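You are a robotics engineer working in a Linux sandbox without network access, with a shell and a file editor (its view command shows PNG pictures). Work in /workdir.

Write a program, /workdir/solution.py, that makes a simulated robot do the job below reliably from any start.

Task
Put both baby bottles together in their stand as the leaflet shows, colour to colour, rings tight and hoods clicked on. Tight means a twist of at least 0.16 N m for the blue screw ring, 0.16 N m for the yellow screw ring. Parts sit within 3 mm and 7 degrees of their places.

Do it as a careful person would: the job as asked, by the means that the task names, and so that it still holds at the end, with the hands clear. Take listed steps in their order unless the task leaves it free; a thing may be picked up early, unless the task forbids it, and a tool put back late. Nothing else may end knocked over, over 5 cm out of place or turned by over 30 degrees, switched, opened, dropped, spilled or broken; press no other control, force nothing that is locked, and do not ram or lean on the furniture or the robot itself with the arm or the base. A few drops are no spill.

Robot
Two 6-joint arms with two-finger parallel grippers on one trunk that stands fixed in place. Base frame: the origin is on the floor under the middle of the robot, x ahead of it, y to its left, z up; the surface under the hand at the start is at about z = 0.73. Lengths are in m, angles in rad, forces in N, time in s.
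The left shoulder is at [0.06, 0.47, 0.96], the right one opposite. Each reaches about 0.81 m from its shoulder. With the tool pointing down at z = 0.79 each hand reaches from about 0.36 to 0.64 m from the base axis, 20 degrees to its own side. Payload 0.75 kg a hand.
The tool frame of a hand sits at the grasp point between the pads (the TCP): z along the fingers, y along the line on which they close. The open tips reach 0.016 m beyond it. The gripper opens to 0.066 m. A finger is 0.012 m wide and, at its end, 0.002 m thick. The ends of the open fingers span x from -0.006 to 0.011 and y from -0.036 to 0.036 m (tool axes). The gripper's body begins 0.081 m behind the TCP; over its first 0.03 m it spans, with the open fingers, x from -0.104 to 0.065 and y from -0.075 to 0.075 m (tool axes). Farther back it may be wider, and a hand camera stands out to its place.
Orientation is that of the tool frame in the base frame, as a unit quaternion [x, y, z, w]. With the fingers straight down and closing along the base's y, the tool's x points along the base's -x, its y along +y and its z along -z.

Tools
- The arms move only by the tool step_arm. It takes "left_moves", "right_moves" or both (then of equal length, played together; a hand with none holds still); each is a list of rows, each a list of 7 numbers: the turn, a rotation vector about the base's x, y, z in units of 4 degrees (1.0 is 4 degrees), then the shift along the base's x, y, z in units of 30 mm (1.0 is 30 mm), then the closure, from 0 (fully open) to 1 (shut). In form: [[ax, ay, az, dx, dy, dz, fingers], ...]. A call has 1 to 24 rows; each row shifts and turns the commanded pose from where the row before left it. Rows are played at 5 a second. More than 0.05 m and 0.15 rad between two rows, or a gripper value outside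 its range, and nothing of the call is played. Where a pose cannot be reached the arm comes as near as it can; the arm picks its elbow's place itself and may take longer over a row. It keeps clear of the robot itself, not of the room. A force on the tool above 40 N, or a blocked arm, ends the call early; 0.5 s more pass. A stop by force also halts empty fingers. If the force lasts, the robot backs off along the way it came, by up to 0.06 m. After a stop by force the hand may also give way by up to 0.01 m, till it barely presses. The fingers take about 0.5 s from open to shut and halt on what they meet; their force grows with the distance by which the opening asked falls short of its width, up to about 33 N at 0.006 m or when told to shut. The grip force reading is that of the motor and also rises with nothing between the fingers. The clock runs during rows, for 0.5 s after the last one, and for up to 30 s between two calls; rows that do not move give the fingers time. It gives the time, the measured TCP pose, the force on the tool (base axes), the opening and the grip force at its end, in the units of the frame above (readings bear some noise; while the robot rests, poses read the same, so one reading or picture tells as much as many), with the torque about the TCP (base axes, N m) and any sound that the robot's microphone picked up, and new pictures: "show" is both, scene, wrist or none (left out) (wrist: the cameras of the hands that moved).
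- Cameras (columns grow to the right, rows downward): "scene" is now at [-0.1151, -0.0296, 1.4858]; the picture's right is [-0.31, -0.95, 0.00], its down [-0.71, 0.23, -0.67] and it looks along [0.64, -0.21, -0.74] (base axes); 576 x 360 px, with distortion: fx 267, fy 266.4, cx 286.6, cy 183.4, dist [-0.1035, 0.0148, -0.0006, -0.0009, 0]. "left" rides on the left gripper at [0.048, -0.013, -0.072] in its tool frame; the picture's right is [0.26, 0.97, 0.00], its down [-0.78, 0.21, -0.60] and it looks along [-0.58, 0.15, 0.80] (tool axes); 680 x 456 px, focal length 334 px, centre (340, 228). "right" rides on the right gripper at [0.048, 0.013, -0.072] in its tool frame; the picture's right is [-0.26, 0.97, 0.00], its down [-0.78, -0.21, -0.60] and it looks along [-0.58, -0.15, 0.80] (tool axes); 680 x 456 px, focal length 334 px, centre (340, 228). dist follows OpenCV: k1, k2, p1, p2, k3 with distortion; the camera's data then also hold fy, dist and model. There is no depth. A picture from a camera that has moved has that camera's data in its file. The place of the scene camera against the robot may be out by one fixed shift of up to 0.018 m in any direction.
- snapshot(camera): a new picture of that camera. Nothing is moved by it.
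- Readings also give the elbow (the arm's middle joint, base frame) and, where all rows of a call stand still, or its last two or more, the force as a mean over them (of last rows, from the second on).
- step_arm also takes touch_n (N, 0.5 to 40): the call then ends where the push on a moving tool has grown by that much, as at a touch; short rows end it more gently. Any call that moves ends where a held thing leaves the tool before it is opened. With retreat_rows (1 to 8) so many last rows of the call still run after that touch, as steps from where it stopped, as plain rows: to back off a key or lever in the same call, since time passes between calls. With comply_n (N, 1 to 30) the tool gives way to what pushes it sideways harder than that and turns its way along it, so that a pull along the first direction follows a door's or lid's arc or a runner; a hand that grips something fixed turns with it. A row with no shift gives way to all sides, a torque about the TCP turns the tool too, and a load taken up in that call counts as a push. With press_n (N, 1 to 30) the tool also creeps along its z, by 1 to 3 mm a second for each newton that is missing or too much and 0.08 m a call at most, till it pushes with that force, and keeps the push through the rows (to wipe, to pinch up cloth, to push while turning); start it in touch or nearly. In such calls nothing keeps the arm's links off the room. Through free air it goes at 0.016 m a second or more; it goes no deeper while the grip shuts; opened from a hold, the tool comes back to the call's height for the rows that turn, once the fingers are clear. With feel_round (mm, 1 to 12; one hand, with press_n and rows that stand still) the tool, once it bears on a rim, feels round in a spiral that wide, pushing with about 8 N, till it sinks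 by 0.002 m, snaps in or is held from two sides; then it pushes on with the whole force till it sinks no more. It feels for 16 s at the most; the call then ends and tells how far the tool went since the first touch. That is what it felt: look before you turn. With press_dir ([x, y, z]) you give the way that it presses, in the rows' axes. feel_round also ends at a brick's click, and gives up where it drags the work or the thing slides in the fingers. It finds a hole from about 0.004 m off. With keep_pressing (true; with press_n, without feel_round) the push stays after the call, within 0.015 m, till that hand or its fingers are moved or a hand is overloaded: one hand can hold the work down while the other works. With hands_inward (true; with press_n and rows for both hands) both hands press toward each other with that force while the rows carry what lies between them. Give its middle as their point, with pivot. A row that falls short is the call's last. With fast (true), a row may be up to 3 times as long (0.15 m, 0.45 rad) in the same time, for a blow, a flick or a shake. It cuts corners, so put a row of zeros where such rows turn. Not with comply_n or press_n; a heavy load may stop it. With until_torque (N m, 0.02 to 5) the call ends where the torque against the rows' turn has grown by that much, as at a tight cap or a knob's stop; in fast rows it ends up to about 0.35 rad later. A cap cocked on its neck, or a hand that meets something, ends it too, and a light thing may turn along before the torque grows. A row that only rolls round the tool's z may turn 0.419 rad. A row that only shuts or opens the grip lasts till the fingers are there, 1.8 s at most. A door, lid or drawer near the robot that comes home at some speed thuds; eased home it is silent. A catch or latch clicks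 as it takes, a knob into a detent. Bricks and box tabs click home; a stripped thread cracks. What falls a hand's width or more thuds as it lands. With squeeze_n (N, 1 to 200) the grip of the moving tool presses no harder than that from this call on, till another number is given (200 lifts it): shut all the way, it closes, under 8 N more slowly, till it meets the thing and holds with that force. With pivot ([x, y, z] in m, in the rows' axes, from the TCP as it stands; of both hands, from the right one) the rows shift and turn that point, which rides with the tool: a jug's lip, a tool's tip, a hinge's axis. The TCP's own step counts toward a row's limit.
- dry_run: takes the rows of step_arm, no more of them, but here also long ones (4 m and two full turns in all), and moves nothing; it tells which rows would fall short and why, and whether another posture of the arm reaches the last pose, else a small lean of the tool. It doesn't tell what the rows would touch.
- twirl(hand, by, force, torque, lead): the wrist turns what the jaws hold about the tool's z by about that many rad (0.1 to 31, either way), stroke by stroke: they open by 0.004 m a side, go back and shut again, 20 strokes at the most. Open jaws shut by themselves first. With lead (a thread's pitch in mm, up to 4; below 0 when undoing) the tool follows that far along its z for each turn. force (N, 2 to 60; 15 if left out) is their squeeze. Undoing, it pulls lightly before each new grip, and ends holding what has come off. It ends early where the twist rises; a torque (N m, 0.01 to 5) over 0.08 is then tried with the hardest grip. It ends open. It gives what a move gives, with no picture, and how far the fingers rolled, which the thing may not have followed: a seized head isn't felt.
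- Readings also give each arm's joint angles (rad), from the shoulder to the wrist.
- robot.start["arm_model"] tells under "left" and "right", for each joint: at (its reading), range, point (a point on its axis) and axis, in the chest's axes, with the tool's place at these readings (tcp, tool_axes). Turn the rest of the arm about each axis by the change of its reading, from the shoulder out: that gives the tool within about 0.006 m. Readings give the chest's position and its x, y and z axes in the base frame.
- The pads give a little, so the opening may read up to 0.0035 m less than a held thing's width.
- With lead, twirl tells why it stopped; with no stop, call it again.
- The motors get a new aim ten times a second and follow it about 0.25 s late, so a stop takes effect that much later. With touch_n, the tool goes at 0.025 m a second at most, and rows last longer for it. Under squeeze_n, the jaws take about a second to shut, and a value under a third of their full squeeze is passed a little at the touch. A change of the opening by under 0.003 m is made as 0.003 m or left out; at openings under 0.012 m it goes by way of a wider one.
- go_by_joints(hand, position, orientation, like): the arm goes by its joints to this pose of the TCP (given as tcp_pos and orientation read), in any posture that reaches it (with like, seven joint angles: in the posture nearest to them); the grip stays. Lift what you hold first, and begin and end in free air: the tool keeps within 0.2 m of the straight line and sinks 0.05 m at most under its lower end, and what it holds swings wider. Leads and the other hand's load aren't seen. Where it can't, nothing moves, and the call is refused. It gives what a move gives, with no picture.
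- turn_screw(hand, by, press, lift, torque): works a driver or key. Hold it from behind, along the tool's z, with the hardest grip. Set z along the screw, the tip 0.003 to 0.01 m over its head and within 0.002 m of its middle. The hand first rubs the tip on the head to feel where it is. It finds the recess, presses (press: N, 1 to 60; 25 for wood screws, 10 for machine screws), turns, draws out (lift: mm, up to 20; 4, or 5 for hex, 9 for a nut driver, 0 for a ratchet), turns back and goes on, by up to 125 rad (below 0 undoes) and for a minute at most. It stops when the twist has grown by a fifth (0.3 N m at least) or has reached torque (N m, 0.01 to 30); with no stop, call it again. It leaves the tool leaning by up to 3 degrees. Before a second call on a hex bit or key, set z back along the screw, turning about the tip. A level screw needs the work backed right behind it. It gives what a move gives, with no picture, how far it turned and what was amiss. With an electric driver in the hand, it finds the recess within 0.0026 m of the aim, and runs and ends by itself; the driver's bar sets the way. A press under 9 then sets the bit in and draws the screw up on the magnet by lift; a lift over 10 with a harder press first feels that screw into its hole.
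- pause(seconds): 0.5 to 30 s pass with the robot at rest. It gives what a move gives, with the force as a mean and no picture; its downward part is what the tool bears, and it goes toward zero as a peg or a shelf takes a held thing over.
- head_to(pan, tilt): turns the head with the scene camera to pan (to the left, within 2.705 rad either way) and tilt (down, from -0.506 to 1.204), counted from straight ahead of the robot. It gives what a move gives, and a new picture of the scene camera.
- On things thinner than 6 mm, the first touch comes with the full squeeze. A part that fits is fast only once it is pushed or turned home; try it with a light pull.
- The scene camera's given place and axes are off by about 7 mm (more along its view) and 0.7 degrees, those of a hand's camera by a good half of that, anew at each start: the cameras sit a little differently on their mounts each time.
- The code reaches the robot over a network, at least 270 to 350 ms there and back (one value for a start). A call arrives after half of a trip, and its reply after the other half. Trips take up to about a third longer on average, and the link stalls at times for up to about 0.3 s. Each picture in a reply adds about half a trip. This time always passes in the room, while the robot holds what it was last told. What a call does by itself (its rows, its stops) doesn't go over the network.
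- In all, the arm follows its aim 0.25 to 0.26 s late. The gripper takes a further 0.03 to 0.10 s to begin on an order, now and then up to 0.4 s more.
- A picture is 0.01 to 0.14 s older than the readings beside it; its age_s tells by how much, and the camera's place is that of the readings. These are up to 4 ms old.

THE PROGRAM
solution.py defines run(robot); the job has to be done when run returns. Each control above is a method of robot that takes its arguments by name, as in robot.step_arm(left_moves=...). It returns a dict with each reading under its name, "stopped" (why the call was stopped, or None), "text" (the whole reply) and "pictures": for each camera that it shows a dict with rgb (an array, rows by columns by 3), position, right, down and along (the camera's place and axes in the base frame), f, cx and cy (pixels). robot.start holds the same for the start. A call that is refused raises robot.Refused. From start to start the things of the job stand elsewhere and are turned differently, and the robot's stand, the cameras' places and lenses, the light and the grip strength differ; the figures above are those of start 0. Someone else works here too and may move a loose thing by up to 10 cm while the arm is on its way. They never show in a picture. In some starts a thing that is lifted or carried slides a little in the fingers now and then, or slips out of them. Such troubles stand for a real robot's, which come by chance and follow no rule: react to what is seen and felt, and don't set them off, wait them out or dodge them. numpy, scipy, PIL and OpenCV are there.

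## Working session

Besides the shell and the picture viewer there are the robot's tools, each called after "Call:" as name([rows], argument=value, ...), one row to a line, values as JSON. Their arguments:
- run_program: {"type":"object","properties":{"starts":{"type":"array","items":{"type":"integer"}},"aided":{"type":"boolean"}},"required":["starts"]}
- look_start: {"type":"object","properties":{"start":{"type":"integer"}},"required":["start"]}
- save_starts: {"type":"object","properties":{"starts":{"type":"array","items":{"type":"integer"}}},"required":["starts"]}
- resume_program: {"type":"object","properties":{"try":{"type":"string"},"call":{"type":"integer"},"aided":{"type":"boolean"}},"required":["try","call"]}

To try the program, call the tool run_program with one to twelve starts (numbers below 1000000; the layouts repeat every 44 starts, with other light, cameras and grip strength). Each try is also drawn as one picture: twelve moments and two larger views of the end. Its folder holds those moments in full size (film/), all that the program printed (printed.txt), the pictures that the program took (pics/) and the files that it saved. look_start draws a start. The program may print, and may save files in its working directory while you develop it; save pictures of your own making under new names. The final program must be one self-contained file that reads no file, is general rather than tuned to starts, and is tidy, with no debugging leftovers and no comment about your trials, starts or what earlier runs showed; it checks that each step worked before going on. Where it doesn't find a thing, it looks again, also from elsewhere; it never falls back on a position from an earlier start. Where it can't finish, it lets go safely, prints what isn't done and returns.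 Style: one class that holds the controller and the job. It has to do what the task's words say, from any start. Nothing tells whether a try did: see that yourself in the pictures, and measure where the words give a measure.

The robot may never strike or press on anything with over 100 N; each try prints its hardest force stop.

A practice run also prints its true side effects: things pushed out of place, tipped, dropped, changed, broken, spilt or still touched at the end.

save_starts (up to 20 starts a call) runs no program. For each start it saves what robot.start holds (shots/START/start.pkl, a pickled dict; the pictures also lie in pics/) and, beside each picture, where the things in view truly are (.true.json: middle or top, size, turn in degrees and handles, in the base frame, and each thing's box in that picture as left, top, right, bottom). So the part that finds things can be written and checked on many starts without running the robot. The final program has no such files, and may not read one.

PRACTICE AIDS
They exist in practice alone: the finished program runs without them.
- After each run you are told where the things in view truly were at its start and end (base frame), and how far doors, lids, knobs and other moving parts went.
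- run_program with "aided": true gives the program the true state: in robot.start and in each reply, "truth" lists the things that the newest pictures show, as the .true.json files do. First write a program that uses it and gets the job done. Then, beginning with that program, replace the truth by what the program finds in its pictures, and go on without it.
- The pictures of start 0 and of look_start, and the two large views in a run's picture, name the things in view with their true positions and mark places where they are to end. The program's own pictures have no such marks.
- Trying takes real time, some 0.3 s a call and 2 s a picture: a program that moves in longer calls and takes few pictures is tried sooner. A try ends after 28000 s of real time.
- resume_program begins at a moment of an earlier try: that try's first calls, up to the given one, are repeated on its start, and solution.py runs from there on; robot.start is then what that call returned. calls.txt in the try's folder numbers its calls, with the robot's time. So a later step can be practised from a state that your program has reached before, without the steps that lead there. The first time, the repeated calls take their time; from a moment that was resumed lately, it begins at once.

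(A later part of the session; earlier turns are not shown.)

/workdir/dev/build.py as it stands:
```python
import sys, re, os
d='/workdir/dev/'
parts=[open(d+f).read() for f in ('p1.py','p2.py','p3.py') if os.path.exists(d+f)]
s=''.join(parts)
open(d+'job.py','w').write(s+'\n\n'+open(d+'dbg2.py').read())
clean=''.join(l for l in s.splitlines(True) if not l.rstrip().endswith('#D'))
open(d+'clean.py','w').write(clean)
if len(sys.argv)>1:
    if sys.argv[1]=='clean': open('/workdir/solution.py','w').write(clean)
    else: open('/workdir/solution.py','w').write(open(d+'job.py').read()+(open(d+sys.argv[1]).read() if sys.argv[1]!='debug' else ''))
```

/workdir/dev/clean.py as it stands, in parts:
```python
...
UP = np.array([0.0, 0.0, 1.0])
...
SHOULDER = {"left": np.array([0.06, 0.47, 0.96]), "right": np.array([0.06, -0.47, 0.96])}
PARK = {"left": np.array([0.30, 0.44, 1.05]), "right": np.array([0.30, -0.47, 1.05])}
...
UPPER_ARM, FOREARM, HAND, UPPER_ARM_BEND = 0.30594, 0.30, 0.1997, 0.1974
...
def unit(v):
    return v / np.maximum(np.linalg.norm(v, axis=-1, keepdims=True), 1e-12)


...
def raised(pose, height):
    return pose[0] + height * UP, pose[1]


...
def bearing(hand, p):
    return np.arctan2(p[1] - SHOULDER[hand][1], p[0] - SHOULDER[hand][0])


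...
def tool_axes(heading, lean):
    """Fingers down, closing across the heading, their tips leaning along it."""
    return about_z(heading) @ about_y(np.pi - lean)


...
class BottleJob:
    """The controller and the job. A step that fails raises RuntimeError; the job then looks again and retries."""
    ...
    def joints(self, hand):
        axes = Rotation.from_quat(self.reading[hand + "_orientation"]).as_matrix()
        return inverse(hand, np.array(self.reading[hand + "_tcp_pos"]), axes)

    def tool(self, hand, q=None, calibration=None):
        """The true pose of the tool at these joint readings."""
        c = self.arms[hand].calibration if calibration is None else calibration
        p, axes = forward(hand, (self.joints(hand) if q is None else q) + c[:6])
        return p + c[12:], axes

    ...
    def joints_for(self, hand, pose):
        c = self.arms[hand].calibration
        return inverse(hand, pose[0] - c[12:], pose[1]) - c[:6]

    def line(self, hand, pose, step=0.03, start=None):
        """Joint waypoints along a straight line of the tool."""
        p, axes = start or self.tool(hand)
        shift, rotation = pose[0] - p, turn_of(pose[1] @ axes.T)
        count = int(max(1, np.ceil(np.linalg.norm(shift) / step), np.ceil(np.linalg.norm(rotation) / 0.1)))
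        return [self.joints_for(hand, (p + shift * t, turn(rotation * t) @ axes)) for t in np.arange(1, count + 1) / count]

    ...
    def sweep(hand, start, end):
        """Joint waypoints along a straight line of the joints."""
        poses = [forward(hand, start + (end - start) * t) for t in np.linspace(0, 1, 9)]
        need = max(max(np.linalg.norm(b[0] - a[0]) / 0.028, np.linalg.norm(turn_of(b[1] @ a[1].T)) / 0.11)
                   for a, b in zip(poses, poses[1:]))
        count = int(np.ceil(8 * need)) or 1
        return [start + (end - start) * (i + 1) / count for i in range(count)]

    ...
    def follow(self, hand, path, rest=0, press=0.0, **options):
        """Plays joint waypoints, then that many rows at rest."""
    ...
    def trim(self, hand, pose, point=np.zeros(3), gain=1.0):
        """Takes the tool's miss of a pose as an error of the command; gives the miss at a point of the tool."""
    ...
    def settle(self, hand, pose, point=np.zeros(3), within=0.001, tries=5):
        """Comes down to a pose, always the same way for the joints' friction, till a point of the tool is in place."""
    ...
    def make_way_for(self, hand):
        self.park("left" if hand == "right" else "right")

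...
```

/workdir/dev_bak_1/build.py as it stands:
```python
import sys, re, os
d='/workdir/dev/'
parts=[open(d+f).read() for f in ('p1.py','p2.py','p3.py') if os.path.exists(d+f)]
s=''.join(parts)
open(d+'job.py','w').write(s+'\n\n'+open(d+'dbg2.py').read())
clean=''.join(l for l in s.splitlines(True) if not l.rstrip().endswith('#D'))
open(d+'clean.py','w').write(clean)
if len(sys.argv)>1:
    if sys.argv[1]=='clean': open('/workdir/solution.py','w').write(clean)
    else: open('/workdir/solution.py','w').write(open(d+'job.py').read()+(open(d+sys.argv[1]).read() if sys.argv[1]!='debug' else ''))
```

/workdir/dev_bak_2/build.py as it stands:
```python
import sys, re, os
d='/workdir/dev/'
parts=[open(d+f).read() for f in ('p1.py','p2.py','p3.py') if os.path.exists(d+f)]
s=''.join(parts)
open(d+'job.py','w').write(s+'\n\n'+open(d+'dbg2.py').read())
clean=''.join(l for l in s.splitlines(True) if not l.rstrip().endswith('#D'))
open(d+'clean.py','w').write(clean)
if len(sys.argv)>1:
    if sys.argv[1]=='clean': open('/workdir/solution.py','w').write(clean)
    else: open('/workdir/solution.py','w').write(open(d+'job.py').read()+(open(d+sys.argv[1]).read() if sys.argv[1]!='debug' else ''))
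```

```bash
cd /workdir; for r in 020 021 022 024 025 026; do echo "=== $r"; cut -c1-150 runs/${r}_start13/notes.txt | grep -v "TRUE.*\(hood\|board\|teat\|blue\)" | head -22; done
```

```text
=== 020
ease t=186.2 right p[ 396.9 -118.5  873.7] z[ 0.024 -0.001 -1.   ] q5 0.02 F[0.0, -0.3, 6.4] T[0.16, -0.04, 0.06] w0.0533 gf15.1 []
          bottle [0.403, -0.119, 0.804] y-88.0 t1  w ring [0.403, -0.118, 0.866] y48.0 t1   stand [0.401, -0.065, 0.759] y-90.0 t0
turn t=189.5 right p[ 393.2 -116.2  873.4] z[-0.003 -0.051 -0.999] q5 0.71 F[-3.3, -2.1, 4.8] T[0.44, -0.09, 0.17] w0.0533 gf15.7 []
          bottle [0.401, -0.12, 0.805] y-93.0 t2  w ring [0.401, -0.118, 0.866] y9.0 t2   stand [0.401, -0.066, 0.759] y-90.0 t0
turn t=192.9 right p[ 394.3 -116.   873.7] z[-0.052 -0.076 -0.996] q5 1.39 F[-2.9, -2.6, 2.1] T[0.39, -0.21, 0.15] w0.0533 gf15.6 []
          bottle [0.399, -0.124, 0.806] y-97.0 t5  w ring [0.401, -0.12, 0.866] y-31.0 t5   stand [0.399, -0.072, 0.759] y-91.0 t0
turn t=196.3 right p[ 397.1 -118.2  873.7] z[-0.102 -0.066 -0.993] q5 2.06 F[-3.0, -3.6, 3.4] T[0.27, -0.57, 0.19] w0.0533 gf15.6 []
          bottle [0.397, -0.127, 0.806] y-100.0 t6  w ring [0.402, -0.124, 0.866] y-71.0 t6   stand [0.395, -0.075, 0.759] y-92.0 t0
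turn t=199.7 right p[ 399.  -120.4  873. ] z[-0.139 -0.027 -0.99 ] q5 2.72 F[3.5, 3.1, 7.6] T[-0.23, -0.34, 0.17] w0.0533 gf15.6 []
          bottle [0.395, -0.127, 0.806] y-100.0 t7  w ring [0.401, -0.125, 0.866] y-111.0 t7   stand [0.394, -0.074, 0.759] y-93.0 t0
turn t=202.7 right p[ 400.7 -122.5  872.4] z[-0.149  0.007 -0.989] q5 3.05 F[2.8, 0.7, 8.0] T[-0.31, -0.35, 0.18] w0.0536 gf15.9 ['right hand out of r
          bottle [0.395, -0.128, 0.806] y-100.0 t6  w ring [0.401, -0.127, 0.866] y-132.0 t7   stand [0.394, -0.074, 0.759] y-94.0 t0
twirl t=229.5 right p[ 401.5 -122.6  888.5] z[-0.182  0.003 -0.983] q5 1.19 F[-5.1, -3.9, 0.1] T[0.06, -0.04, -0.03] w0.0655 gf0.2 ['stopped: the forc
          bottle [0.411, -0.14, 0.804] y-87.0 t0  w ring [0.411, -0.14, 0.864] y-108.0 t0   stand [0.407, -0.085, 0.759] y-86.0 t0
twirl t=236.5 right p[ 400.5 -121.   891.1] z[-0.182  0.003 -0.983] q5 1.19 F[-4.5, -5.0, -0.1] T[0.1, -0.06, 0.05] w0.0 gf17.9 ['fingers rolled: 0.0'
          bottle [0.411, -0.142, 0.804] y-83.0 t1  w ring [0.41, -0.143, 0.865] y-118.0 t1   stand [0.408, -0.085, 0.759] y-86.0 t0
=== 021
ease t=186.2 right p[ 396.1 -119.5  873.5] z[ 0.018 -0.003 -1.   ] q5 0.02 F[-0.4, -1.4, 2.6] T[0.09, -0.14, -0.07] w0.0533 gf15.7 []
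          bottle [0.402, -0.12, 0.804] y-88.0 t1 z[0.748, 0.86]  w ring [0.402, -0.119, 0.866] y48.0 t1 z[0.855, 0.877]   stand [0.401, -0.065, 0.759]
turn t=190.3 right p[ 394.8 -118.9  872.9] z[ 0.004 -0.008 -1.   ] q5 0.90 F[-0.5, -0.1, 5.9] T[-0.13, 0.08, 0.1] w0.0533 gf15.6 []
          bottle [0.402, -0.121, 0.804] y-112.0 t0 z[0.748, 0.86]  w ring [0.402, -0.121, 0.865] y-3.0 t0 z[0.855, 0.876]   stand [0.401, -0.065, 0.75
turn t=194.4 right p[ 395.1 -117.7  872.7] z[-0.004  0.001 -1.   ] q5 1.79 F[-2.4, -2.8, 0.9] T[0.08, -0.2, 0.14] w0.0533 gf15.5 []
          bottle [0.401, -0.122, 0.804] y-140.0 t0 z[0.748, 0.86]  w ring [0.401, -0.122, 0.865] y-54.0 t0 z[0.854, 0.876]   stand [0.401, -0.065, 0.7
turn t=198.4 right p[ 397.3 -117.2  872.6] z[-0.005  0.009 -1.   ] q5 2.68 F[2.1, 1.9, 4.2] T[-0.15, -0.09, 0.16] w0.0533 gf15.4 []
          bottle [0.401, -0.121, 0.804] y-172.0 t0 z[0.748, 0.86]  w ring [0.401, -0.122, 0.865] y-106.0 t0 z[0.854, 0.875]   stand [0.401, -0.066, 0.
back t=210.7 right p[ 394.4 -121.4  866.7] z[-0.014  0.001 -1.   ] q5 -2.70 F[-2.0, -1.6, 0.0] T[-0.02, -0.01, -0.07] w0.0659 gf0.0 []
          bottle [0.401, -0.121, 0.804] y-172.0 t0 z[0.748, 0.86]  w ring [0.401, -0.121, 0.865] y-106.0 t0 z[0.854, 0.875]   stand [0.401, -0.065, 0.
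grip t=213.9 right p[ 394.6 -121.6  867.2] z[-0.016  0.001 -1.   ] q5 -2.71 F[-4.8, -4.0, 0.9] T[0.1, -0.07, -0.05] w0.054 gf11.9 []
turn t=216.6 right p[ 396.1 -120.1  866.8] z[ 0.003  0.009 -1.   ] q5 -1.82 F[0.1, 1.1, 1.0] T[0.0, -0.07, 0.12] w0.054 gf12.9 []
          bottle [0.402, -0.122, 0.804] y176.0 t1 z[0.748, 0.861]  w ring [0.403, -0.123, 0.865] y-158.0 t1 z[0.854, 0.876]   stand [0.401, -0.066, 0.
turn t=220.5 right p[ 395.5 -119.9  866.4] z[ 0.008  0.006 -1.   ] q5 -0.91 F[1.0, 1.0, 0.5] T[0.19, -0.09, 0.11] w0.054 gf12.6 []
          bottle [0.4, -0.123, 0.805] y163.0 t1 z[0.748, 0.861]  w ring [0.4, -0.125, 0.865] y150.0 t1 z[0.853, 0.876]   stand [0.4, -0.066, 0.759] y-
turn t=224.6 right p[ 394.  -121.2  866.4] z[ 0.006 -0.005 -1.   ] q5 -0.01 F[-0.9, -0.4, 0.7] T[0.07, -0.05, 0.12] w0.054 gf12.8 []
          bottle [0.399, -0.123, 0.805] y151.0 t3 z[0.747, 0.863]  w ring [0.397, -0.125, 0.865] y99.0 t3 z[0.853, 0.877]   stand [0.4, -0.066, 0.759]
turn t=228.6 right p[ 393.4 -121.   866.5] z[-0.004 -0.014 -1.   ] q5 0.90 F[-4.0, -4.7, 0.4] T[0.1, -0.12, 0.09] w0.054 gf12.8 []
          bottle [0.398, -0.124, 0.805] y100.0 t3 z[0.747, 0.863]  w ring [0.395, -0.123, 0.865] y47.0 t3 z[0.853, 0.877]   stand [0.401, -0.069, 0.75
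turn t=232.5 right p[ 394.2 -120.6  866.4] z[-0.009 -0.008 -1.   ] q5 1.79 F[-2.6, -4.0, 0.1] T[0.01, -0.13, 0.14] w0.054 gf12.6 []
          bottle [0.398, -0.123, 0.805] y48.0 t2 z[0.747, 0.863]  w ring [0.397, -0.12, 0.865] y-5.0 t2 z[0.853, 0.877]   stand [0.4, -0.07, 0.759] y-
turn t=236.5 right p[ 395.9 -120.1  866.4] z[-0.01   0.002 -1.   ] q5 2.69 F[-0.3, 0.3, 3.6] T[-0.12, 0.15, 0.17] w0.054 gf12.1 []
=== 022
   settle 0 miss [ 0.2  1.5 -0.9]
   settle 1 miss [ 0.6 -0.2  0. ]
back t=200.5 right p[ 396.2 -118.8  873.8] z[ 0.012  0.01  -1.   ] q5 -1.49 F[0.6, 0.0, 2.4] T[-0.03, 0.08, -0.05] w0.0659 gf0.0 []
          bottle [0.402, -0.121, 0.804] y-88.0 t0 z[0.748, 0.86]  w ring [0.402, -0.121, 0.865] y48.0 t0 z[0.855, 0.876]   stand [0.401, -0.065, 0.759
grip t=204.9 right p[ 396.  -119.3  873.4] z[ 0.011  0.009 -1.   ] q5 -1.49 F[-2.2, -0.7, 3.5] T[0.0, 0.01, -0.06] w0.0536 gf33.6 []
press t=206.2 right p[ 396.8 -118.5  873. ] z[ 0.016  0.013 -1.   ] q5 -1.49 F[-0.8, -0.6, 12.7] T[-0.48, 0.54, -0.07] w0.0536 gf33.0 []
turn t=209.1 right p[ 398.4 -117.7  872.2] z[ 0.024  0.008 -1.   ] q5 -0.50 F[-3.9, -4.2, 9.4] T[0.04, 0.06, 0.1] w0.0536 gf32.6 []
          bottle [0.403, -0.12, 0.804] y-89.0 t0 z[0.748, 0.86]  w ring [0.403, -0.12, 0.865] y-9.0 t0 z[0.854, 0.875]   stand [0.401, -0.065, 0.759] 
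turn t=213.3 right p[ 399.2 -118.7  871.8] z[ 0.019 -0.002 -1.   ] q5 0.50 F[-3.0, -4.1, 10.6] T[-0.29, -0.17, 0.13] w0.0536 gf33.0 []
          bottle [0.402, -0.12, 0.804] y-91.0 t1 z[0.748, 0.861]  w ring [0.403, -0.121, 0.865] y-66.0 t1 z[0.854, 0.876]   stand [0.401, -0.065, 0.75
turn t=217.4 right p[ 398.5 -118.7  870.8] z[ 0.004  0.002 -1.   ] q5 1.49 F[-1.9, -1.0, 9.4] T[-0.27, 0.13, 0.14] w0.0536 gf32.6 []
          bottle [0.402, -0.12, 0.804] y-91.0 t0 z[0.748, 0.86]  w ring [0.402, -0.12, 0.864] y-124.0 t0 z[0.853, 0.875]   stand [0.401, -0.065, 0.759
   settle 0 miss [ 0.4  0.1 -1.4]
back t=230.4 right p[ 396.4 -119.1  874.1] z[ 0.015  0.007 -1.   ] q5 -1.49 F[0.0, 1.0, 2.5] T[-0.04, 0.09, -0.04] w0.0655 gf0.0 []
          bottle [0.4, -0.121, 0.804] y-92.0 t0 z[0.748, 0.86]  w ring [0.4, -0.121, 0.864] y-124.0 t0 z[0.854, 0.875]   stand [0.401, -0.066, 0.759] 
grip t=234.8 right p[ 396.1 -119.5  873.3] z[ 0.014  0.005 -1.   ] q5 -1.49 F[-1.8, -1.5, 3.4] T[0.08, -0.05, -0.02] w0.0536 gf32.6 []
press t=236.1 right p[ 397.7 -118.2  872.6] z[ 0.022  0.012 -1.   ] q5 -1.48 F[-0.8, -1.4, 16.3] T[-0.45, 0.53, -0.05] w0.0536 gf33.3 []
turn t=239.2 right p[ 398.5 -117.4  872.3] z[ 0.025  0.011 -1.   ] q5 -0.50 F[-2.1, -1.8, 15.8] T[-0.23, 0.24, 0.07] w0.0536 gf33.2 []
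          bottle [0.403, -0.119, 0.804] y-92.0 t1 z[0.747, 0.861]  w ring [0.403, -0.119, 0.864] y180.0 t1 z[0.853, 0.875]   stand [0.401, -0.065, 0.7
turn t=243.3 right p[ 399.2 -118.1  871.7] z[ 0.02   0.004 -1.   ] q5 0.50 F[-3.4, -4.5, 12.7] T[-0.05, -0.13, 0.09] w0.0536 gf33.0 []
          bottle [0.403, -0.12, 0.804] y-93.0 t1 z[0.748, 0.861]  w ring [0.404, -0.12, 0.863] y122.0 t1 z[0.852, 0.875]   stand [0.401, -0.065, 0.759
turn t=247.6 right p[ 398.2 -118.1  870.7] z[ 0.007  0.003 -1.   ] q5 1.50 F[-1.1, -2.1, 13.3] T[-0.4, 0.24, 0.12] w0.0536 gf33.2 []
=== 024
   settle 0 miss [-0.1  1.6  0.8]
   settle 1 miss [ 0.3 -0.9  0.2]
   settle 2 miss [ 0.3  0.6 -0.2]
   settle 3 miss [ 0.4 -0.1 -0.2]
back t=406.2 right p[ 396.4 -118.9  866.2] z[ 0.021 -0.016 -1.   ] q5 -0.46 F[0.5, 0.7, 0.3] T[-0.05, 0.04, -0.03] w0.0659 gf0.1 []
          bottle [0.402, -0.119, 0.804] y-40.0 t0 z[0.748, 0.86]  w ring [0.402, -0.119, 0.86] y111.0 t0 z[0.849, 0.87]   stand [0.402, -0.065, 0.759]
grip t=409.4 right p[ 396.3 -119.3  865.8] z[ 0.019 -0.017 -1.   ] q5 -0.46 F[-1.9, -1.6, 2.0] T[0.13, -0.01, -0.03] w0.0536 gf33.3 []
press t=411.0 right p[ 396.7 -119.   865.4] z[ 0.021 -0.016 -1.   ] q5 -0.46 F[0.2, 0.6, 11.2] T[-0.17, 0.42, -0.05] w0.0536 gf33.1 []
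turn t=413.6 right p[ 396.1 -118.8  865.8] z[ 0.019 -0.01  -1.   ] q5 -0.22 F[-3.5, -3.7, 8.5] T[0.09, 0.32, 0.12] w0.0536 gf33.0 []
turn t=416.1 right p[ 396.3 -118.3  865.7] z[ 0.016 -0.013 -1.   ] q5 0.02 F[-4.8, -4.8, 9.9] T[0.0, -0.04, 0.12] w0.0536 gf33.0 []
turn t=418.6 right p[ 396.4 -118.1  865.4] z[ 0.011 -0.014 -1.   ] q5 0.27 F[-4.5, -4.7, 8.2] T[0.0, -0.09, 0.16] w0.0536 gf33.4 []
turn t=421.0 right p[ 396.3 -117.7  865.4] z[ 0.006 -0.015 -1.   ] q5 0.52 F[-1.1, -1.6, 7.3] T[-0.13, -0.05, 0.11] w0.0536 gf33.0 []
          bottle [0.403, -0.119, 0.804] y-96.0 t0 z[0.748, 0.86]  w ring [0.403, -0.119, 0.859] y55.0 t0 z[0.849, 0.87]   stand [0.403, -0.065, 0.759]
          bottle [0.402, -0.12, 0.804] y-96.0 t0 z[0.748, 0.86]  w ring [0.402, -0.12, 0.86] y55.0 t0 z[0.849, 0.87]   stand [0.403, -0.065, 0.759] y-
   settle 0 miss [0.4 1.  0.2]
   settle 1 miss [ 0.5 -1.3 -0.8]
   settle 2 miss [ 0.1 -0.2 -1.5]
back t=443.6 right p[ 396.7 -118.8  867.5] z[ 0.025 -0.018 -1.   ] q5 -0.45 F[1.2, 0.0, 2.4] T[-0.09, 0.04, -0.02] w0.0655 gf0.0 []
          bottle [0.402, -0.12, 0.804] y-94.0 t0 z[0.748, 0.86]  w ring [0.402, -0.12, 0.86] y57.0 t0 z[0.849, 0.87]   stand [0.403, -0.065, 0.759] y-
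grip t=446.6 right p[ 396.3 -119.   867. ] z[ 0.025 -0.018 -1.   ] q5 -0.45 F[-2.0, -1.5, 4.4] T[0.11, 0.03, -0.04] w0.0533 gf32.3 []
press t=448.3 right p[ 398.8 -116.7  866.4] z[ 0.039 -0.003 -0.999] q5 -0.46 F[-2.2, -3.1, 22.2] T[-0.13, 0.57, -0.01] w0.0533 gf32.5 []
turn t=450.8 right p[ 399.4 -116.6  866.5] z[ 0.043  0.    -0.999] q5 -0.22 F[-5.1, -5.1, 19.8] T[0.09, 0.25, 0.1] w0.0533 gf32.9 []
=== 025
   settle 0 miss [ 0.6 -0.1 -8.6] 0.018
   settle 1 miss [ 0.9 -0.2 -0.5] 0.006
   settle 2 miss [ 0.1  0.2 -1.1] 0.004
press t=205.2 right p[ 395.9 -123.2  873.2] z[ 0.064  0.418 -0.906] q5 -1.03 F[0.8, 2.7, 18.5] T[0.18, -0.09, -0.14] w0.0536 gf32.8 []
turn 0.08 t=213.4 right p[ 392.5 -122.2  872.2] z[ 0.409  0.098 -0.907] q5 1.02 F[-0.6, -2.0, 19.7] T[0.05, 0.0, 0.1] w0.0536 gf32.9 []
          bottle [0.4, -0.123, 0.804] y-89.0 t1 z[0.747, 0.86]  w ring [0.4, -0.123, 0.865] y-21.0 t1 z[0.854, 0.876]   stand [0.401, -0.066, 0.759] y
miss [3.  2.3 4.4] [1.1 0.6 2.5]
press t=225.1 right p[ 395.9 -123.9  869.6] z[ 0.061  0.417 -0.907] q5 -1.04 F[0.4, 2.0, 13.8] T[0.22, 0.13, 0.0] w0.0536 gf33.1 []
turn 0.08 t=232.3 right p[ 392.8 -121.5  868.3] z[ 0.405  0.08  -0.911] q5 1.03 F[0.6, -0.5, 12.9] T[0.39, -0.04, 0.11] w0.0536 gf33.3 []
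          bottle [0.4, -0.123, 0.804] y-90.0 t0 z[0.748, 0.86]  w ring [0.4, -0.123, 0.864] y-89.0 t0 z[0.853, 0.875]   stand [0.401, -0.067, 0.759] y
miss [-0.1  0.2  0.5] [-0.2 -0.1  0.3]
press t=244.3 right p[ 396.4 -123.1  871.1] z[ 0.063  0.421 -0.905] q5 -1.04 F[-0.3, 0.7, 13.8] T[0.21, -0.15, -0.21] w0.0536 gf32.5 []
turn 0.08 t=252.0 right p[ 394.3 -121.8  870.7] z[ 0.409  0.082 -0.909] q5 1.03 F[0.9, -1.5, 13.7] T[0.41, -0.05, 0.13] w0.0536 gf33.2 []
          bottle [0.401, -0.123, 0.804] y-92.0 t0 z[0.748, 0.86]  w ring [0.4, -0.123, 0.864] y-158.0 t0 z[0.853, 0.874]   stand [0.401, -0.067, 0.759
miss [1.1 0.2 0.4] [ 0.2 -0.8 -0.4]
press t=263.7 right p[ 396.8 -122.4  871.2] z[ 0.06   0.419 -0.906] q5 -1.03 F[0.3, 0.1, 15.0] T[0.23, 0.03, -0.04] w0.0536 gf33.0 []
turn 0.08 t=270.6 right p[ 394.6 -122.   870.3] z[ 0.41   0.088 -0.908] q5 1.02 F[-0.4, -2.2, 15.5] T[0.18, 0.02, 0.08] w0.0536 gf33.4 []
          bottle [0.401, -0.123, 0.804] y-93.0 t0 z[0.748, 0.86]  w ring [0.401, -0.124, 0.863] y133.0 t0 z[0.852, 0.874]   stand [0.401, -0.068, 0.75
miss [-1.3 -0.5 -0.2] [-1.4 -1.3 -0.6]
press t=282.3 right p[ 397.7 -121.8  870.9] z[ 0.067  0.422 -0.904] q5 -1.04 F[4.6, 2.8, 14.7] T[0.14, 0.14, -0.06] w0.0536 gf33.1 []
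turn 0.08 t=290.0 right p[ 395.3 -122.7  870. ] z[ 0.414  0.087 -0.906] q5 1.03 F[0.8, -1.8, 14.9] T[0.21, 0.0, 0.1] w0.0536 gf33.0 []
          bottle [0.401, -0.124, 0.804] y-94.0 t1 z[0.748, 0.86]  w ring [0.4, -0.124, 0.863] y64.0 t1 z[0.852, 0.873]   stand [0.401, -0.068, 0.759] 
=== 026
   settle 0 miss [-1.6 -3.6  2.3] 0.019
   settle 1 miss [ 0.2 -0.1 -0.6] 0.004
at t=646.4 left p[ 387.  -119.4  819.9] z[ 0.531 -0.843 -0.084] q5 0.04 F[-2.8, 5.9, 4.1] T[-0.13, 0.03, 0.03] w0.0659 gf0.3 []
holds t=648.2 left p[ 389.4 -119.2  819.8] z[ 0.533 -0.842 -0.088] q5 0.04 F[-2.9, 4.6, 3.1] T[-0.12, 0.07, 0.04] w0.0522 gf32.9 []
   settle 0 miss [ -1.5  -3.8 -11.2] 0.025
   settle 1 miss [ 0.9 -1.1 -1.2] 0.002
   settle 2 miss [ 0.7 -0.5 -1. ] 0.002
   settle 3 miss [ 0.2  0.7 -1.4] 0.002
   settle 4 miss [-0.8  0.7  0.9] 0.002
          bottle [0.398, -0.128, 0.804] y-30.0 t1 z[0.748, 0.861]  w ring [0.397, -0.128, 0.859] y-18.0 t1 z[0.848, 0.87]   stand [0.398, -0.072, 0.75
undo 0.10 t=672.9 right p[ 396.5 -122.2  866.5] z[-0.002  0.002 -1.   ] q5 -0.06 F[-1.9, 1.0, 5.3] T[0.12, -0.06, -0.99] w0.0529 gf31.7 []
          bottle [0.398, -0.127, 0.804] y-30.0 t1 z[0.748, 0.86]  w ring [0.398, -0.128, 0.859] y-17.0 t1 z[0.848, 0.87]   stand [0.398, -0.072, 0.759
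undo 0.20 t=675.5 right p[ 395.2 -120.8  866.3] z[-0.003  0.006 -1.   ] q5 -0.16 F[-1.2, 2.0, 4.5] T[-0.16, -0.03, -1.02] w0.0529 gf31.3 []
          bottle [0.397, -0.126, 0.804] y-25.0 t1 z[0.748, 0.86]  w ring [0.397, -0.126, 0.859] y-13.0 t1 z[0.848, 0.87]   stand [0.398, -0.071, 0.759
undo 0.30 t=678.1 right p[ 395.4 -120.5  866.3] z[-0.004  0.01  -1.   ] q5 -0.26 F[-0.7, 2.7, 2.9] T[-0.05, 0.06, -1.22] w0.0533 gf32.3 []
          bottle [0.397, -0.127, 0.804] y-24.0 t1 z[0.748, 0.861]  w ring [0.397, -0.127, 0.859] y-11.0 t1 z[0.848, 0.87]   stand [0.398, -0.071, 0.75
undo 0.40 t=680.7 right p[ 395.1 -118.3  866.6] z[-0.002  0.014 -1.   ] q5 -0.36 F[0.8, 5.1, 4.3] T[0.13, 0.3, -1.08] w0.0536 gf32.6 []
          bottle [0.396, -0.127, 0.804] y-24.0 t1 z[0.748, 0.861]  w ring [0.396, -0.128, 0.859] y-11.0 t1 z[0.848, 0.87]   stand [0.398, -0.071, 0.75
undo 0.50 t=683.3 right p[ 393.3 -116.3  866.8] z[-0.003  0.017 -1.   ] q5 -0.48 F[-0.9, 3.9, 2.5] T[0.12, 0.05, -0.74] w0.0529 gf30.7 []
          bottle [0.395, -0.128, 0.804] y-25.0 t1 z[0.748, 0.861]  w ring [0.395, -0.129, 0.859] y-11.0 t1 z[0.848, 0.87]   stand [0.397, -0.072, 0.75
do 0.40 t=685.6 right p[ 392.4 -116.9  867. ] z[ 0.     0.008 -1.   ] q5 -0.42 F[-1.1, 2.2, 1.7] T[0.2, 0.08, 0.39] w0.0526 gf29.0 []
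          bottle [0.393, -0.129, 0.805] y-25.0 t2 z[0.748, 0.862]  w ring [0.393, -0.131, 0.86] y-12.0 t2 z[0.848, 0.871]   stand [0.396, -0.072, 0.75
```

```bash
cd /workdir; for r in 027_start13 028_start13 029_start13 030_start13 031_start0 031_start41 031_start5 032_start0; do echo "=== $r $(wc -l < runs/$r/notes.txt)"; grep -i "stroke\|twist\|turn\|press\|ring 0" runs/$r/notes.txt | head -14 | cut -c1-170; done
```

```text
=== 027_start13 101
=== 028_start13 41
press t=410.1 right p[ 395.1 -124.3  878.1] z[-0.002  0.004 -1.   ] q5 -1.00 F[3.2, 2.5, 29.0] T[0.01, 0.05, -0.04] w0.0461 gf32.6 []
press t=451.7 right p[ 395.4 -124.7  877.5] z[-0.009 -0.005 -1.   ] q5 -1.00 F[3.2, 3.0, 28.1] T[0.11, -0.05, -0.07] w0.0461 gf32.8 []
press t=493.2 right p[ 394.3 -124.6  877.2] z[-0.016 -0.01  -1.   ] q5 -1.00 F[0.3, 0.1, 26.2] T[0.27, -0.38, -0.02] w0.0464 gf32.7 []
=== 029_start13 19
yellow ring 0.9 0 [ 0.99  0.39  2.02 -0.05  0.69  0.07]
yellow ring 0.2 0.3 [ 1.15  0.32  2.21 -0.59  0.45  1.39]
=== 030_start13 51
=== 031_start0 10
      guess blue ring 0.86 [ 0.317 -0.389  0.74 ] 0.00
      guess yellow ring 0.93 [ 0.333 -0.008  0.74 ] 0.00
=== 031_start41 11
      guess blue ring 0.90 [ 0.313 -0.305  0.74 ] 0.00
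      guess yellow ring 0.85 [0.325 0.008 0.74 ] 0.00
=== 031_start5 11
      guess blue ring 0.90 [ 0.398 -0.213  0.74 ] 0.00
      guess yellow ring 0.88 [0.322 0.204 0.74 ] 0.00
=== 032_start0 232
      guess blue ring 0.86 [ 0.317 -0.389  0.74 ] 0.00
      guess yellow ring 0.93 [ 0.333 -0.008  0.74 ] 0.00
calibrate green board 0.97 white stand 0.94 blue bottle 0.91 yellow bottle 0.92 tan teat 0.91 tan teat 0.90 blue ring 0.92 yellow ring 0.92 blue hood 0.97 yellow hood 0.9
calibrate green board 0.97 white stand 0.94 blue bottle 0.92 yellow bottle 0.92 tan teat 0.91 tan teat 0.90 blue ring 0.91 yellow ring 0.92 blue hood 0.97 yellow hood 0.9
```

```bash
cd /workdir; cut -c1-160 runs/027_start13/notes.txt | head -70
```

```text
   settle 0 miss [-1.5 -3.6  2.3] 0.020
   settle 1 miss [ 0.8  0.2 -0.1] 0.003
   settle 2 miss [-0.1 -0.1 -0.3] 0.004
at t=409.4 left p[ 393.1 -130.1  818.9] z[ 0.528 -0.845 -0.086] q5 0.04 F[-3.2, 6.6, 4.4] T[-0.1, -0.05, -0.04] w0.0659 gf0.1 []
holds t=411.2 left p[ 394.8 -129.6  818.8] z[ 0.534 -0.841 -0.086] q5 0.05 F[-3.3, 6.0, 5.8] T[0.11, 0.14, -0.01] w0.049 gf32.8 []
fit [np.float64(0.5963855421686747)] [ 0.39071733 -0.12481999  0.85081095]
   settle 0 miss [ 1.7 -4.2 -2.1] 0.005
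   settle 1 miss [-0.4  0.2 -0.6] 0.005
0.40 T 0.13 0.11 w 0.0536 rel 173 b -109.0 z 0.86 
0.30 T 0.16 0.09 w 0.0536 rel 167 b -109.0 z 0.86 
0.20 T 0.12 0.12 w 0.0536 rel 161 b -109.0 z 0.86 
0.10 T 0.14 0.07 w 0.0536 rel 155 b -109.0 z 0.86 
0.00 T 0.12 0.08 w 0.0536 rel 149 b -109.0 z 0.86 
-0.10 T 0.16 0.12 w 0.0536 rel 144 b -109.0 z 0.86 
-0.20 T 0.15 0.14 w 0.0536 rel 138 b -109.0 z 0.86 
-0.30 T 0.17 0.17 w 0.0536 rel 132 b -109.0 z 0.86 
-0.40 T 0.53 0.44 w 0.0536 rel 128 b -109.0 z 0.859 
-0.43 T 0.51 0.48 w 0.0533 rel 128 b -109.0 z 0.859 
-0.46 T 0.63 0.61 w 0.0533 rel 128 b -109.0 z 0.859 
-0.49 T 0.84 0.7 w 0.0529 rel 129 b -110.0 z 0.86 
-0.52 T 0.89 0.84 w 0.0529 rel 128 b -110.0 z 0.859 
fit [np.float64(0.45569620253164556)] [ 0.39050974 -0.12729524  0.85061071]
   settle 0 miss [-0.3 -1.1 -0.3] 0.006
   settle 1 miss [ 0.5  1.  -0.8] 0.005
   settle 2 miss [-0.4  0.6  0.1] 0.007
   settle 3 miss [ 0.9  1.2 -0.1] 0.005
   settle 4 miss [1.3 0.2 0.8] 0.010
0.40 T 0.55 0.47 w 0.0533 rel 128 b -110.0 z 0.86 
0.37 T 0.61 0.54 w 0.0533 rel 128 b -110.0 z 0.859 
0.34 T 0.54 0.52 w 0.0533 rel 128 b -110.0 z 0.859 
0.31 T 0.63 0.58 w 0.0533 rel 128 b -110.0 z 0.859 
0.28 T 0.64 0.67 w 0.0529 rel 128 b -110.0 z 0.859 
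0.25 T 0.78 0.79 w 0.0529 rel 128 b -110.0 z 0.859 
0.22 T 0.92 0.89 w 0.0529 rel 128 b -110.0 z 0.859 
0.19 T 0.96 0.93 w 0.0533 rel 128 b -110.0 z 0.859 
0.16 T 1.05 0.81 w 0.0533 rel 128 b -111.0 z 0.859 
0.13 T 0.82 0.74 w 0.0533 rel 129 b -113.0 z 0.859 
0.10 T 0.91 0.85 w 0.0533 rel 128 b -114.0 z 0.859 
0.07 T 0.91 0.86 w 0.0533 rel 128 b -115.0 z 0.859 
0.04 T 0.92 0.83 w 0.0533 rel 129 b -116.0 z 0.859 
0.01 T 0.91 0.46 w 0.0533 rel 129 b -116.0 z 0.859 
-0.02 T 0.57 0.45 w 0.0529 rel 129 b -116.0 z 0.859 
-0.05 T 0.57 0.53 w 0.0526 rel 128 b -115.0 z 0.859 
-0.08 T 0.6 0.53 w 0.0522 rel 128 b -115.0 z 0.859 
-0.11 T 0.79 0.79 w 0.0522 rel 128 b -115.0 z 0.859 
-0.14 T 0.8 0.75 w 0.0522 rel 128 b -115.0 z 0.859 
-0.17 T 0.79 0.74 w 0.0522 rel 128 b -115.0 z 0.859 
-0.20 T 0.62 0.65 w 0.0518 rel 128 b -115.0 z 0.859 
-0.23 T 0.64 0.56 w 0.0511 rel 128 b -115.0 z 0.859 
-0.26 T 0.3 0.22 w 0.0504 rel 128 b -115.0 z 0.859 
-0.29 T 0.31 0.34 w 0.05 rel 128 b -115.0 z 0.859 
-0.32 T 0.3 0.29 w 0.0493 rel 128 b -115.0 z 0.859 
-0.35 T 0.57 0.52 w 0.0493 rel 128 b -115.0 z 0.859 
-0.38 T 0.39 0.38 w 0.0486 rel 128 b -115.0 z 0.859 
-0.41 T 0.49 0.42 w 0.0482 rel 128 b -115.0 z 0.859 
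-0.44 T -0.03 -0.05 w 0.0468 rel 129 b -115.0 z 0.86 
-0.54 T 0.04 0.03 w 0.0443 rel 129 b -115.0 z 0.86 
fit [np.float64(0.16167664670658682)] [ 0.39563321 -0.12477278  0.851784  ]
   settle 0 miss [ 0.  -0.5 -0.3] 0.007
0.40 T 0.51 0.37 w 0.0518 rel 128 b -115.0 z 0.859 
0.37 T 0.58 0.56 w 0.0515 rel 128 b -115.0 z 0.859 
0.34 T 0.56 0.51 w 0.0511 rel 128 b -115.0 z 0.859 
0.31 T 0.63 0.67 w 0.0511 rel 128 b -115.0 z 0.859 
0.28 T 0.82 0.58 w 0.0511 rel 128 b -115.0 z 0.859 
0.25 T 0.63 0.58 w 0.0508 rel 128 b -115.0 z 0.859 
0.22 T 0.11 0.07 w 0.0497 rel 129 b -115.0 z 0.859 
0.12 T 0.31 0.32 w 0.0475 rel 129 b -115.0 z 0.859 
0.09 T 0.49 0.14 w 0.0468 rel 129 b -115.0 z 0.859 
-0.01 T 0.97 0.89 w 0.0468 rel 129 b -118.0 z 0.86 
-0.04 T 1.05 1.01 w 0.0468 rel 129 b -119.0 z 0.86 
```

```bash
cd /workdir; cat > dev/r_x.py <<'E'
def run(robot):
    J = BottleJob(robot); J.calls = 0
    J.board.p = np.array([.47, -.015, .73])
    for hand in ("left", "right"): J.follow(hand, J.sweep(hand, J.joints(hand), J.joints_for(hand, (PARK[hand], tool_axes(0, 0)))), 1)
    rng=np.random.default_rng(1)
    for hand,p,lean in (("right",(.5,-.07,.895),.2),("right",(.5,.04,.895),.4),("left",(.5,.04,.89),.4),("right",(.42,-.1,.89),.0)):
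        J.make_way_for(hand)
        p=np.array(p); axes=tool_axes(bearing(hand,p),lean); out=unit((p-SHOULDER[hand])*[1,1,0]); side=np.cross(UP,out)
        J.follow(hand,J.sweep(hand,J.joints(hand),J.joints_for(hand,(p+.06*UP,axes))),1)
        print(hand,p,lean,'reach',round(np.linalg.norm(p-HAND*axes[:,2]-SHOULDER[hand]),3),'dq/10mm',np.round(J.joints_for(hand,(p-.01*UP,axes))-J.joints_for(hand,(p,axes)),4))
        def rep(pose):
            m=J.tool(hand)[0]-pose[0]; dq=(J.joints(hand)-J.joints_for(hand,pose))*1000
            return f"({m@out*1000:4.1f} {m@side*1000:4.1f} {m[2]*1000:4.1f})"
        for k in range(6):
            pose=p+rng.uniform(-.002,.002,3),axes
            J.settle(hand,pose,within=.0007)
            s=rep(pose); J.follow(hand,[],rest=1); s+=' rest'+rep(pose)
            if k%3==0:
                J.follow(hand,J.line(hand,raised(pose,-.006),.003,pose)); s+=' shot'+rep(raised(pose,-.006))
                J.follow(hand,J.line(hand,raised(pose,-.01),.003,raised(pose,-.006))); s+=rep(raised(pose,-.01))
            else:
                for i in range(1,6):
                    b=raised(pose,-.002*i)
                    J.follow(hand,J.line(hand,b,.003,raised(b,.002))); s+=rep(b)
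                    if k%3==2: J.trim(hand,b,gain=.6)
                s+=' trim' if k%3==2 else ''
            print(s)
E
python3 dev/build.py r_x.py
```

```text
(no output)
```

Call:
run_program(starts=[9], aided=true)

```text
start 9: the program crashed; ended at 130 s after 57 calls; force stops 0; side effects: none; picture: runs/041_start9/film.png
truly, at the start (base frame, m): blue baby bottle middle [0.556, 0.19, 0.796], turned -122.0 degrees; bottle teat middle [0.364, -0.043, 0.764], turned -63.0 degrees; yellow baby bottle middle [0.501, -0.164, 0.796], turned -177.0 degrees; bottle teat middle [0.406, -0.208, 0.764], turned 17.0 degrees; blue screw ring middle [0.608, -0.18, 0.75], turned 116.0 degrees; blue bottle hood middle [0.48, 0.217, 0.764], turned 90.0 degrees; yellow screw ring middle [0.377, 0.062, 0.75], turned -73.0 degrees; yellow bottle hood middle [0.474, -0.32, 0.759], turned -150.0 degrees; green draining board middle [0.47, -0.015, 0.735], turned -90.0 degrees; bottle stand middle [0.5, -0.015, 0.759], turned -90.0 degrees
truly, at the end (base frame, m): blue baby bottle middle [0.556, 0.19, 0.796], turned -122.0 degrees; bottle teat middle [0.364, -0.043, 0.764], turned -63.0 degrees; yellow baby bottle middle [0.501, -0.164, 0.796], turned -177.0 degrees; bottle teat middle [0.406, -0.208, 0.764], turned 17.0 degrees; blue screw ring middle [0.608, -0.18, 0.75], turned 116.0 degrees; blue bottle hood middle [0.48, 0.217, 0.764], turned 90.0 degrees; yellow screw ring middle [0.377, 0.062, 0.75], turned -73.0 degrees; yellow bottle hood middle [0.474, -0.32, 0.759], turned -150.0 degrees; bottle stand middle [0.5, -0.015, 0.759], turned -90.0 degrees; green draining board middle [0.47, -0.015, 0.735], turned -90.0 degrees; bottle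 leaflet middle [0.761, 0.111, 0.863], turned -93.0 degrees
right [ 0.5   -0.07   0.895] 0.2 reach 0.57 dq/10mm [ 0.      0.0066  0.0212 -0.     -0.0279  0.    ]
(-0.8  1.1 -1.3) rest(-0.9  1.0 -1.6) shot( 0.3 -0.7 -0.1)( 0.4 -0.7  1.4)
( 0.6 -1.7  0.1) rest( 0.6 -1.8 -0.3)( 0.6 -1.9  1.3)( 0.8 -2.0  1.4)(-0.0 -1.9  0.3)(-0.1 -2.0  1.3)( 0.6 -2.1  1.5)
( 0.3 -0.4  2.1) rest( 0.2 -0.4  1.8)( 1.5 -0.5  0.9)( 1.3 -0.4  0.0)( 0.1 -0.6 -1.1)(-0.5 -0.5 -1.2)(-0.8 -0.7 -0.6) trim
( 0.4  0.3  1.4) rest( 0.3  0.2  1.2) shot( 0.3  0.1  1.2)( 1.1 -0.2 -0.1)
( 0.2  0.6  1.4) rest( 0.1  0.5  1.1)( 0.4  0.3 -0.0)( 0.4  0.3  0.6)( 0.8  0.4  1.4)( 0.7  0.2  1.6)( 0.2  0.1 -0.1)
(-0.3  0.4  1.9) rest(-0.4  0.5  1.1)(-0.1  0.3  0.8)( 0.2  0.3 -1.0)( 0.1 -0.2 -0.9)( 0.3 -0.3 -0.3)(-0.2 -0.5 -0.4) trim
right [0.5   0.04  0.895] 0.4 reach 0.608 dq/10mm [ 0.      0.0162  0.      0.     -0.0162 -0.    ]
Traceback (most recent call last):
  File "solution.py", line 1575, in run
    J.settle(hand,pose,within=.0007)
    ~~~~~~~~^^^^^^^^^^^^^^^^^^^^^^^^
  File "solution.py", line 633, in settle
    self.follow(hand, path + path[-1:] + self.line(hand, corner, 0.004, start) + self.line(hand, pose, 0.0025, corner), 1)
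    ~~~~~~~~~~~^^^^^^^^^^^^^^^^^^^^^^^^^^^^^^^^^^^^^^^^^^^^^^^^^^^^^^^^^^^^^^^^^^^^^^^^^^^^^^^^^^^^^^^^^^^^^^^^^^^^^^^^^^^
  File "solution.py", line 608, in follow
    raise RuntimeError(f"the {hand} arm stopped short: {self.reading['stopped'] or 'out of reach'}")
RuntimeError: the right arm stopped short: out of reach
```

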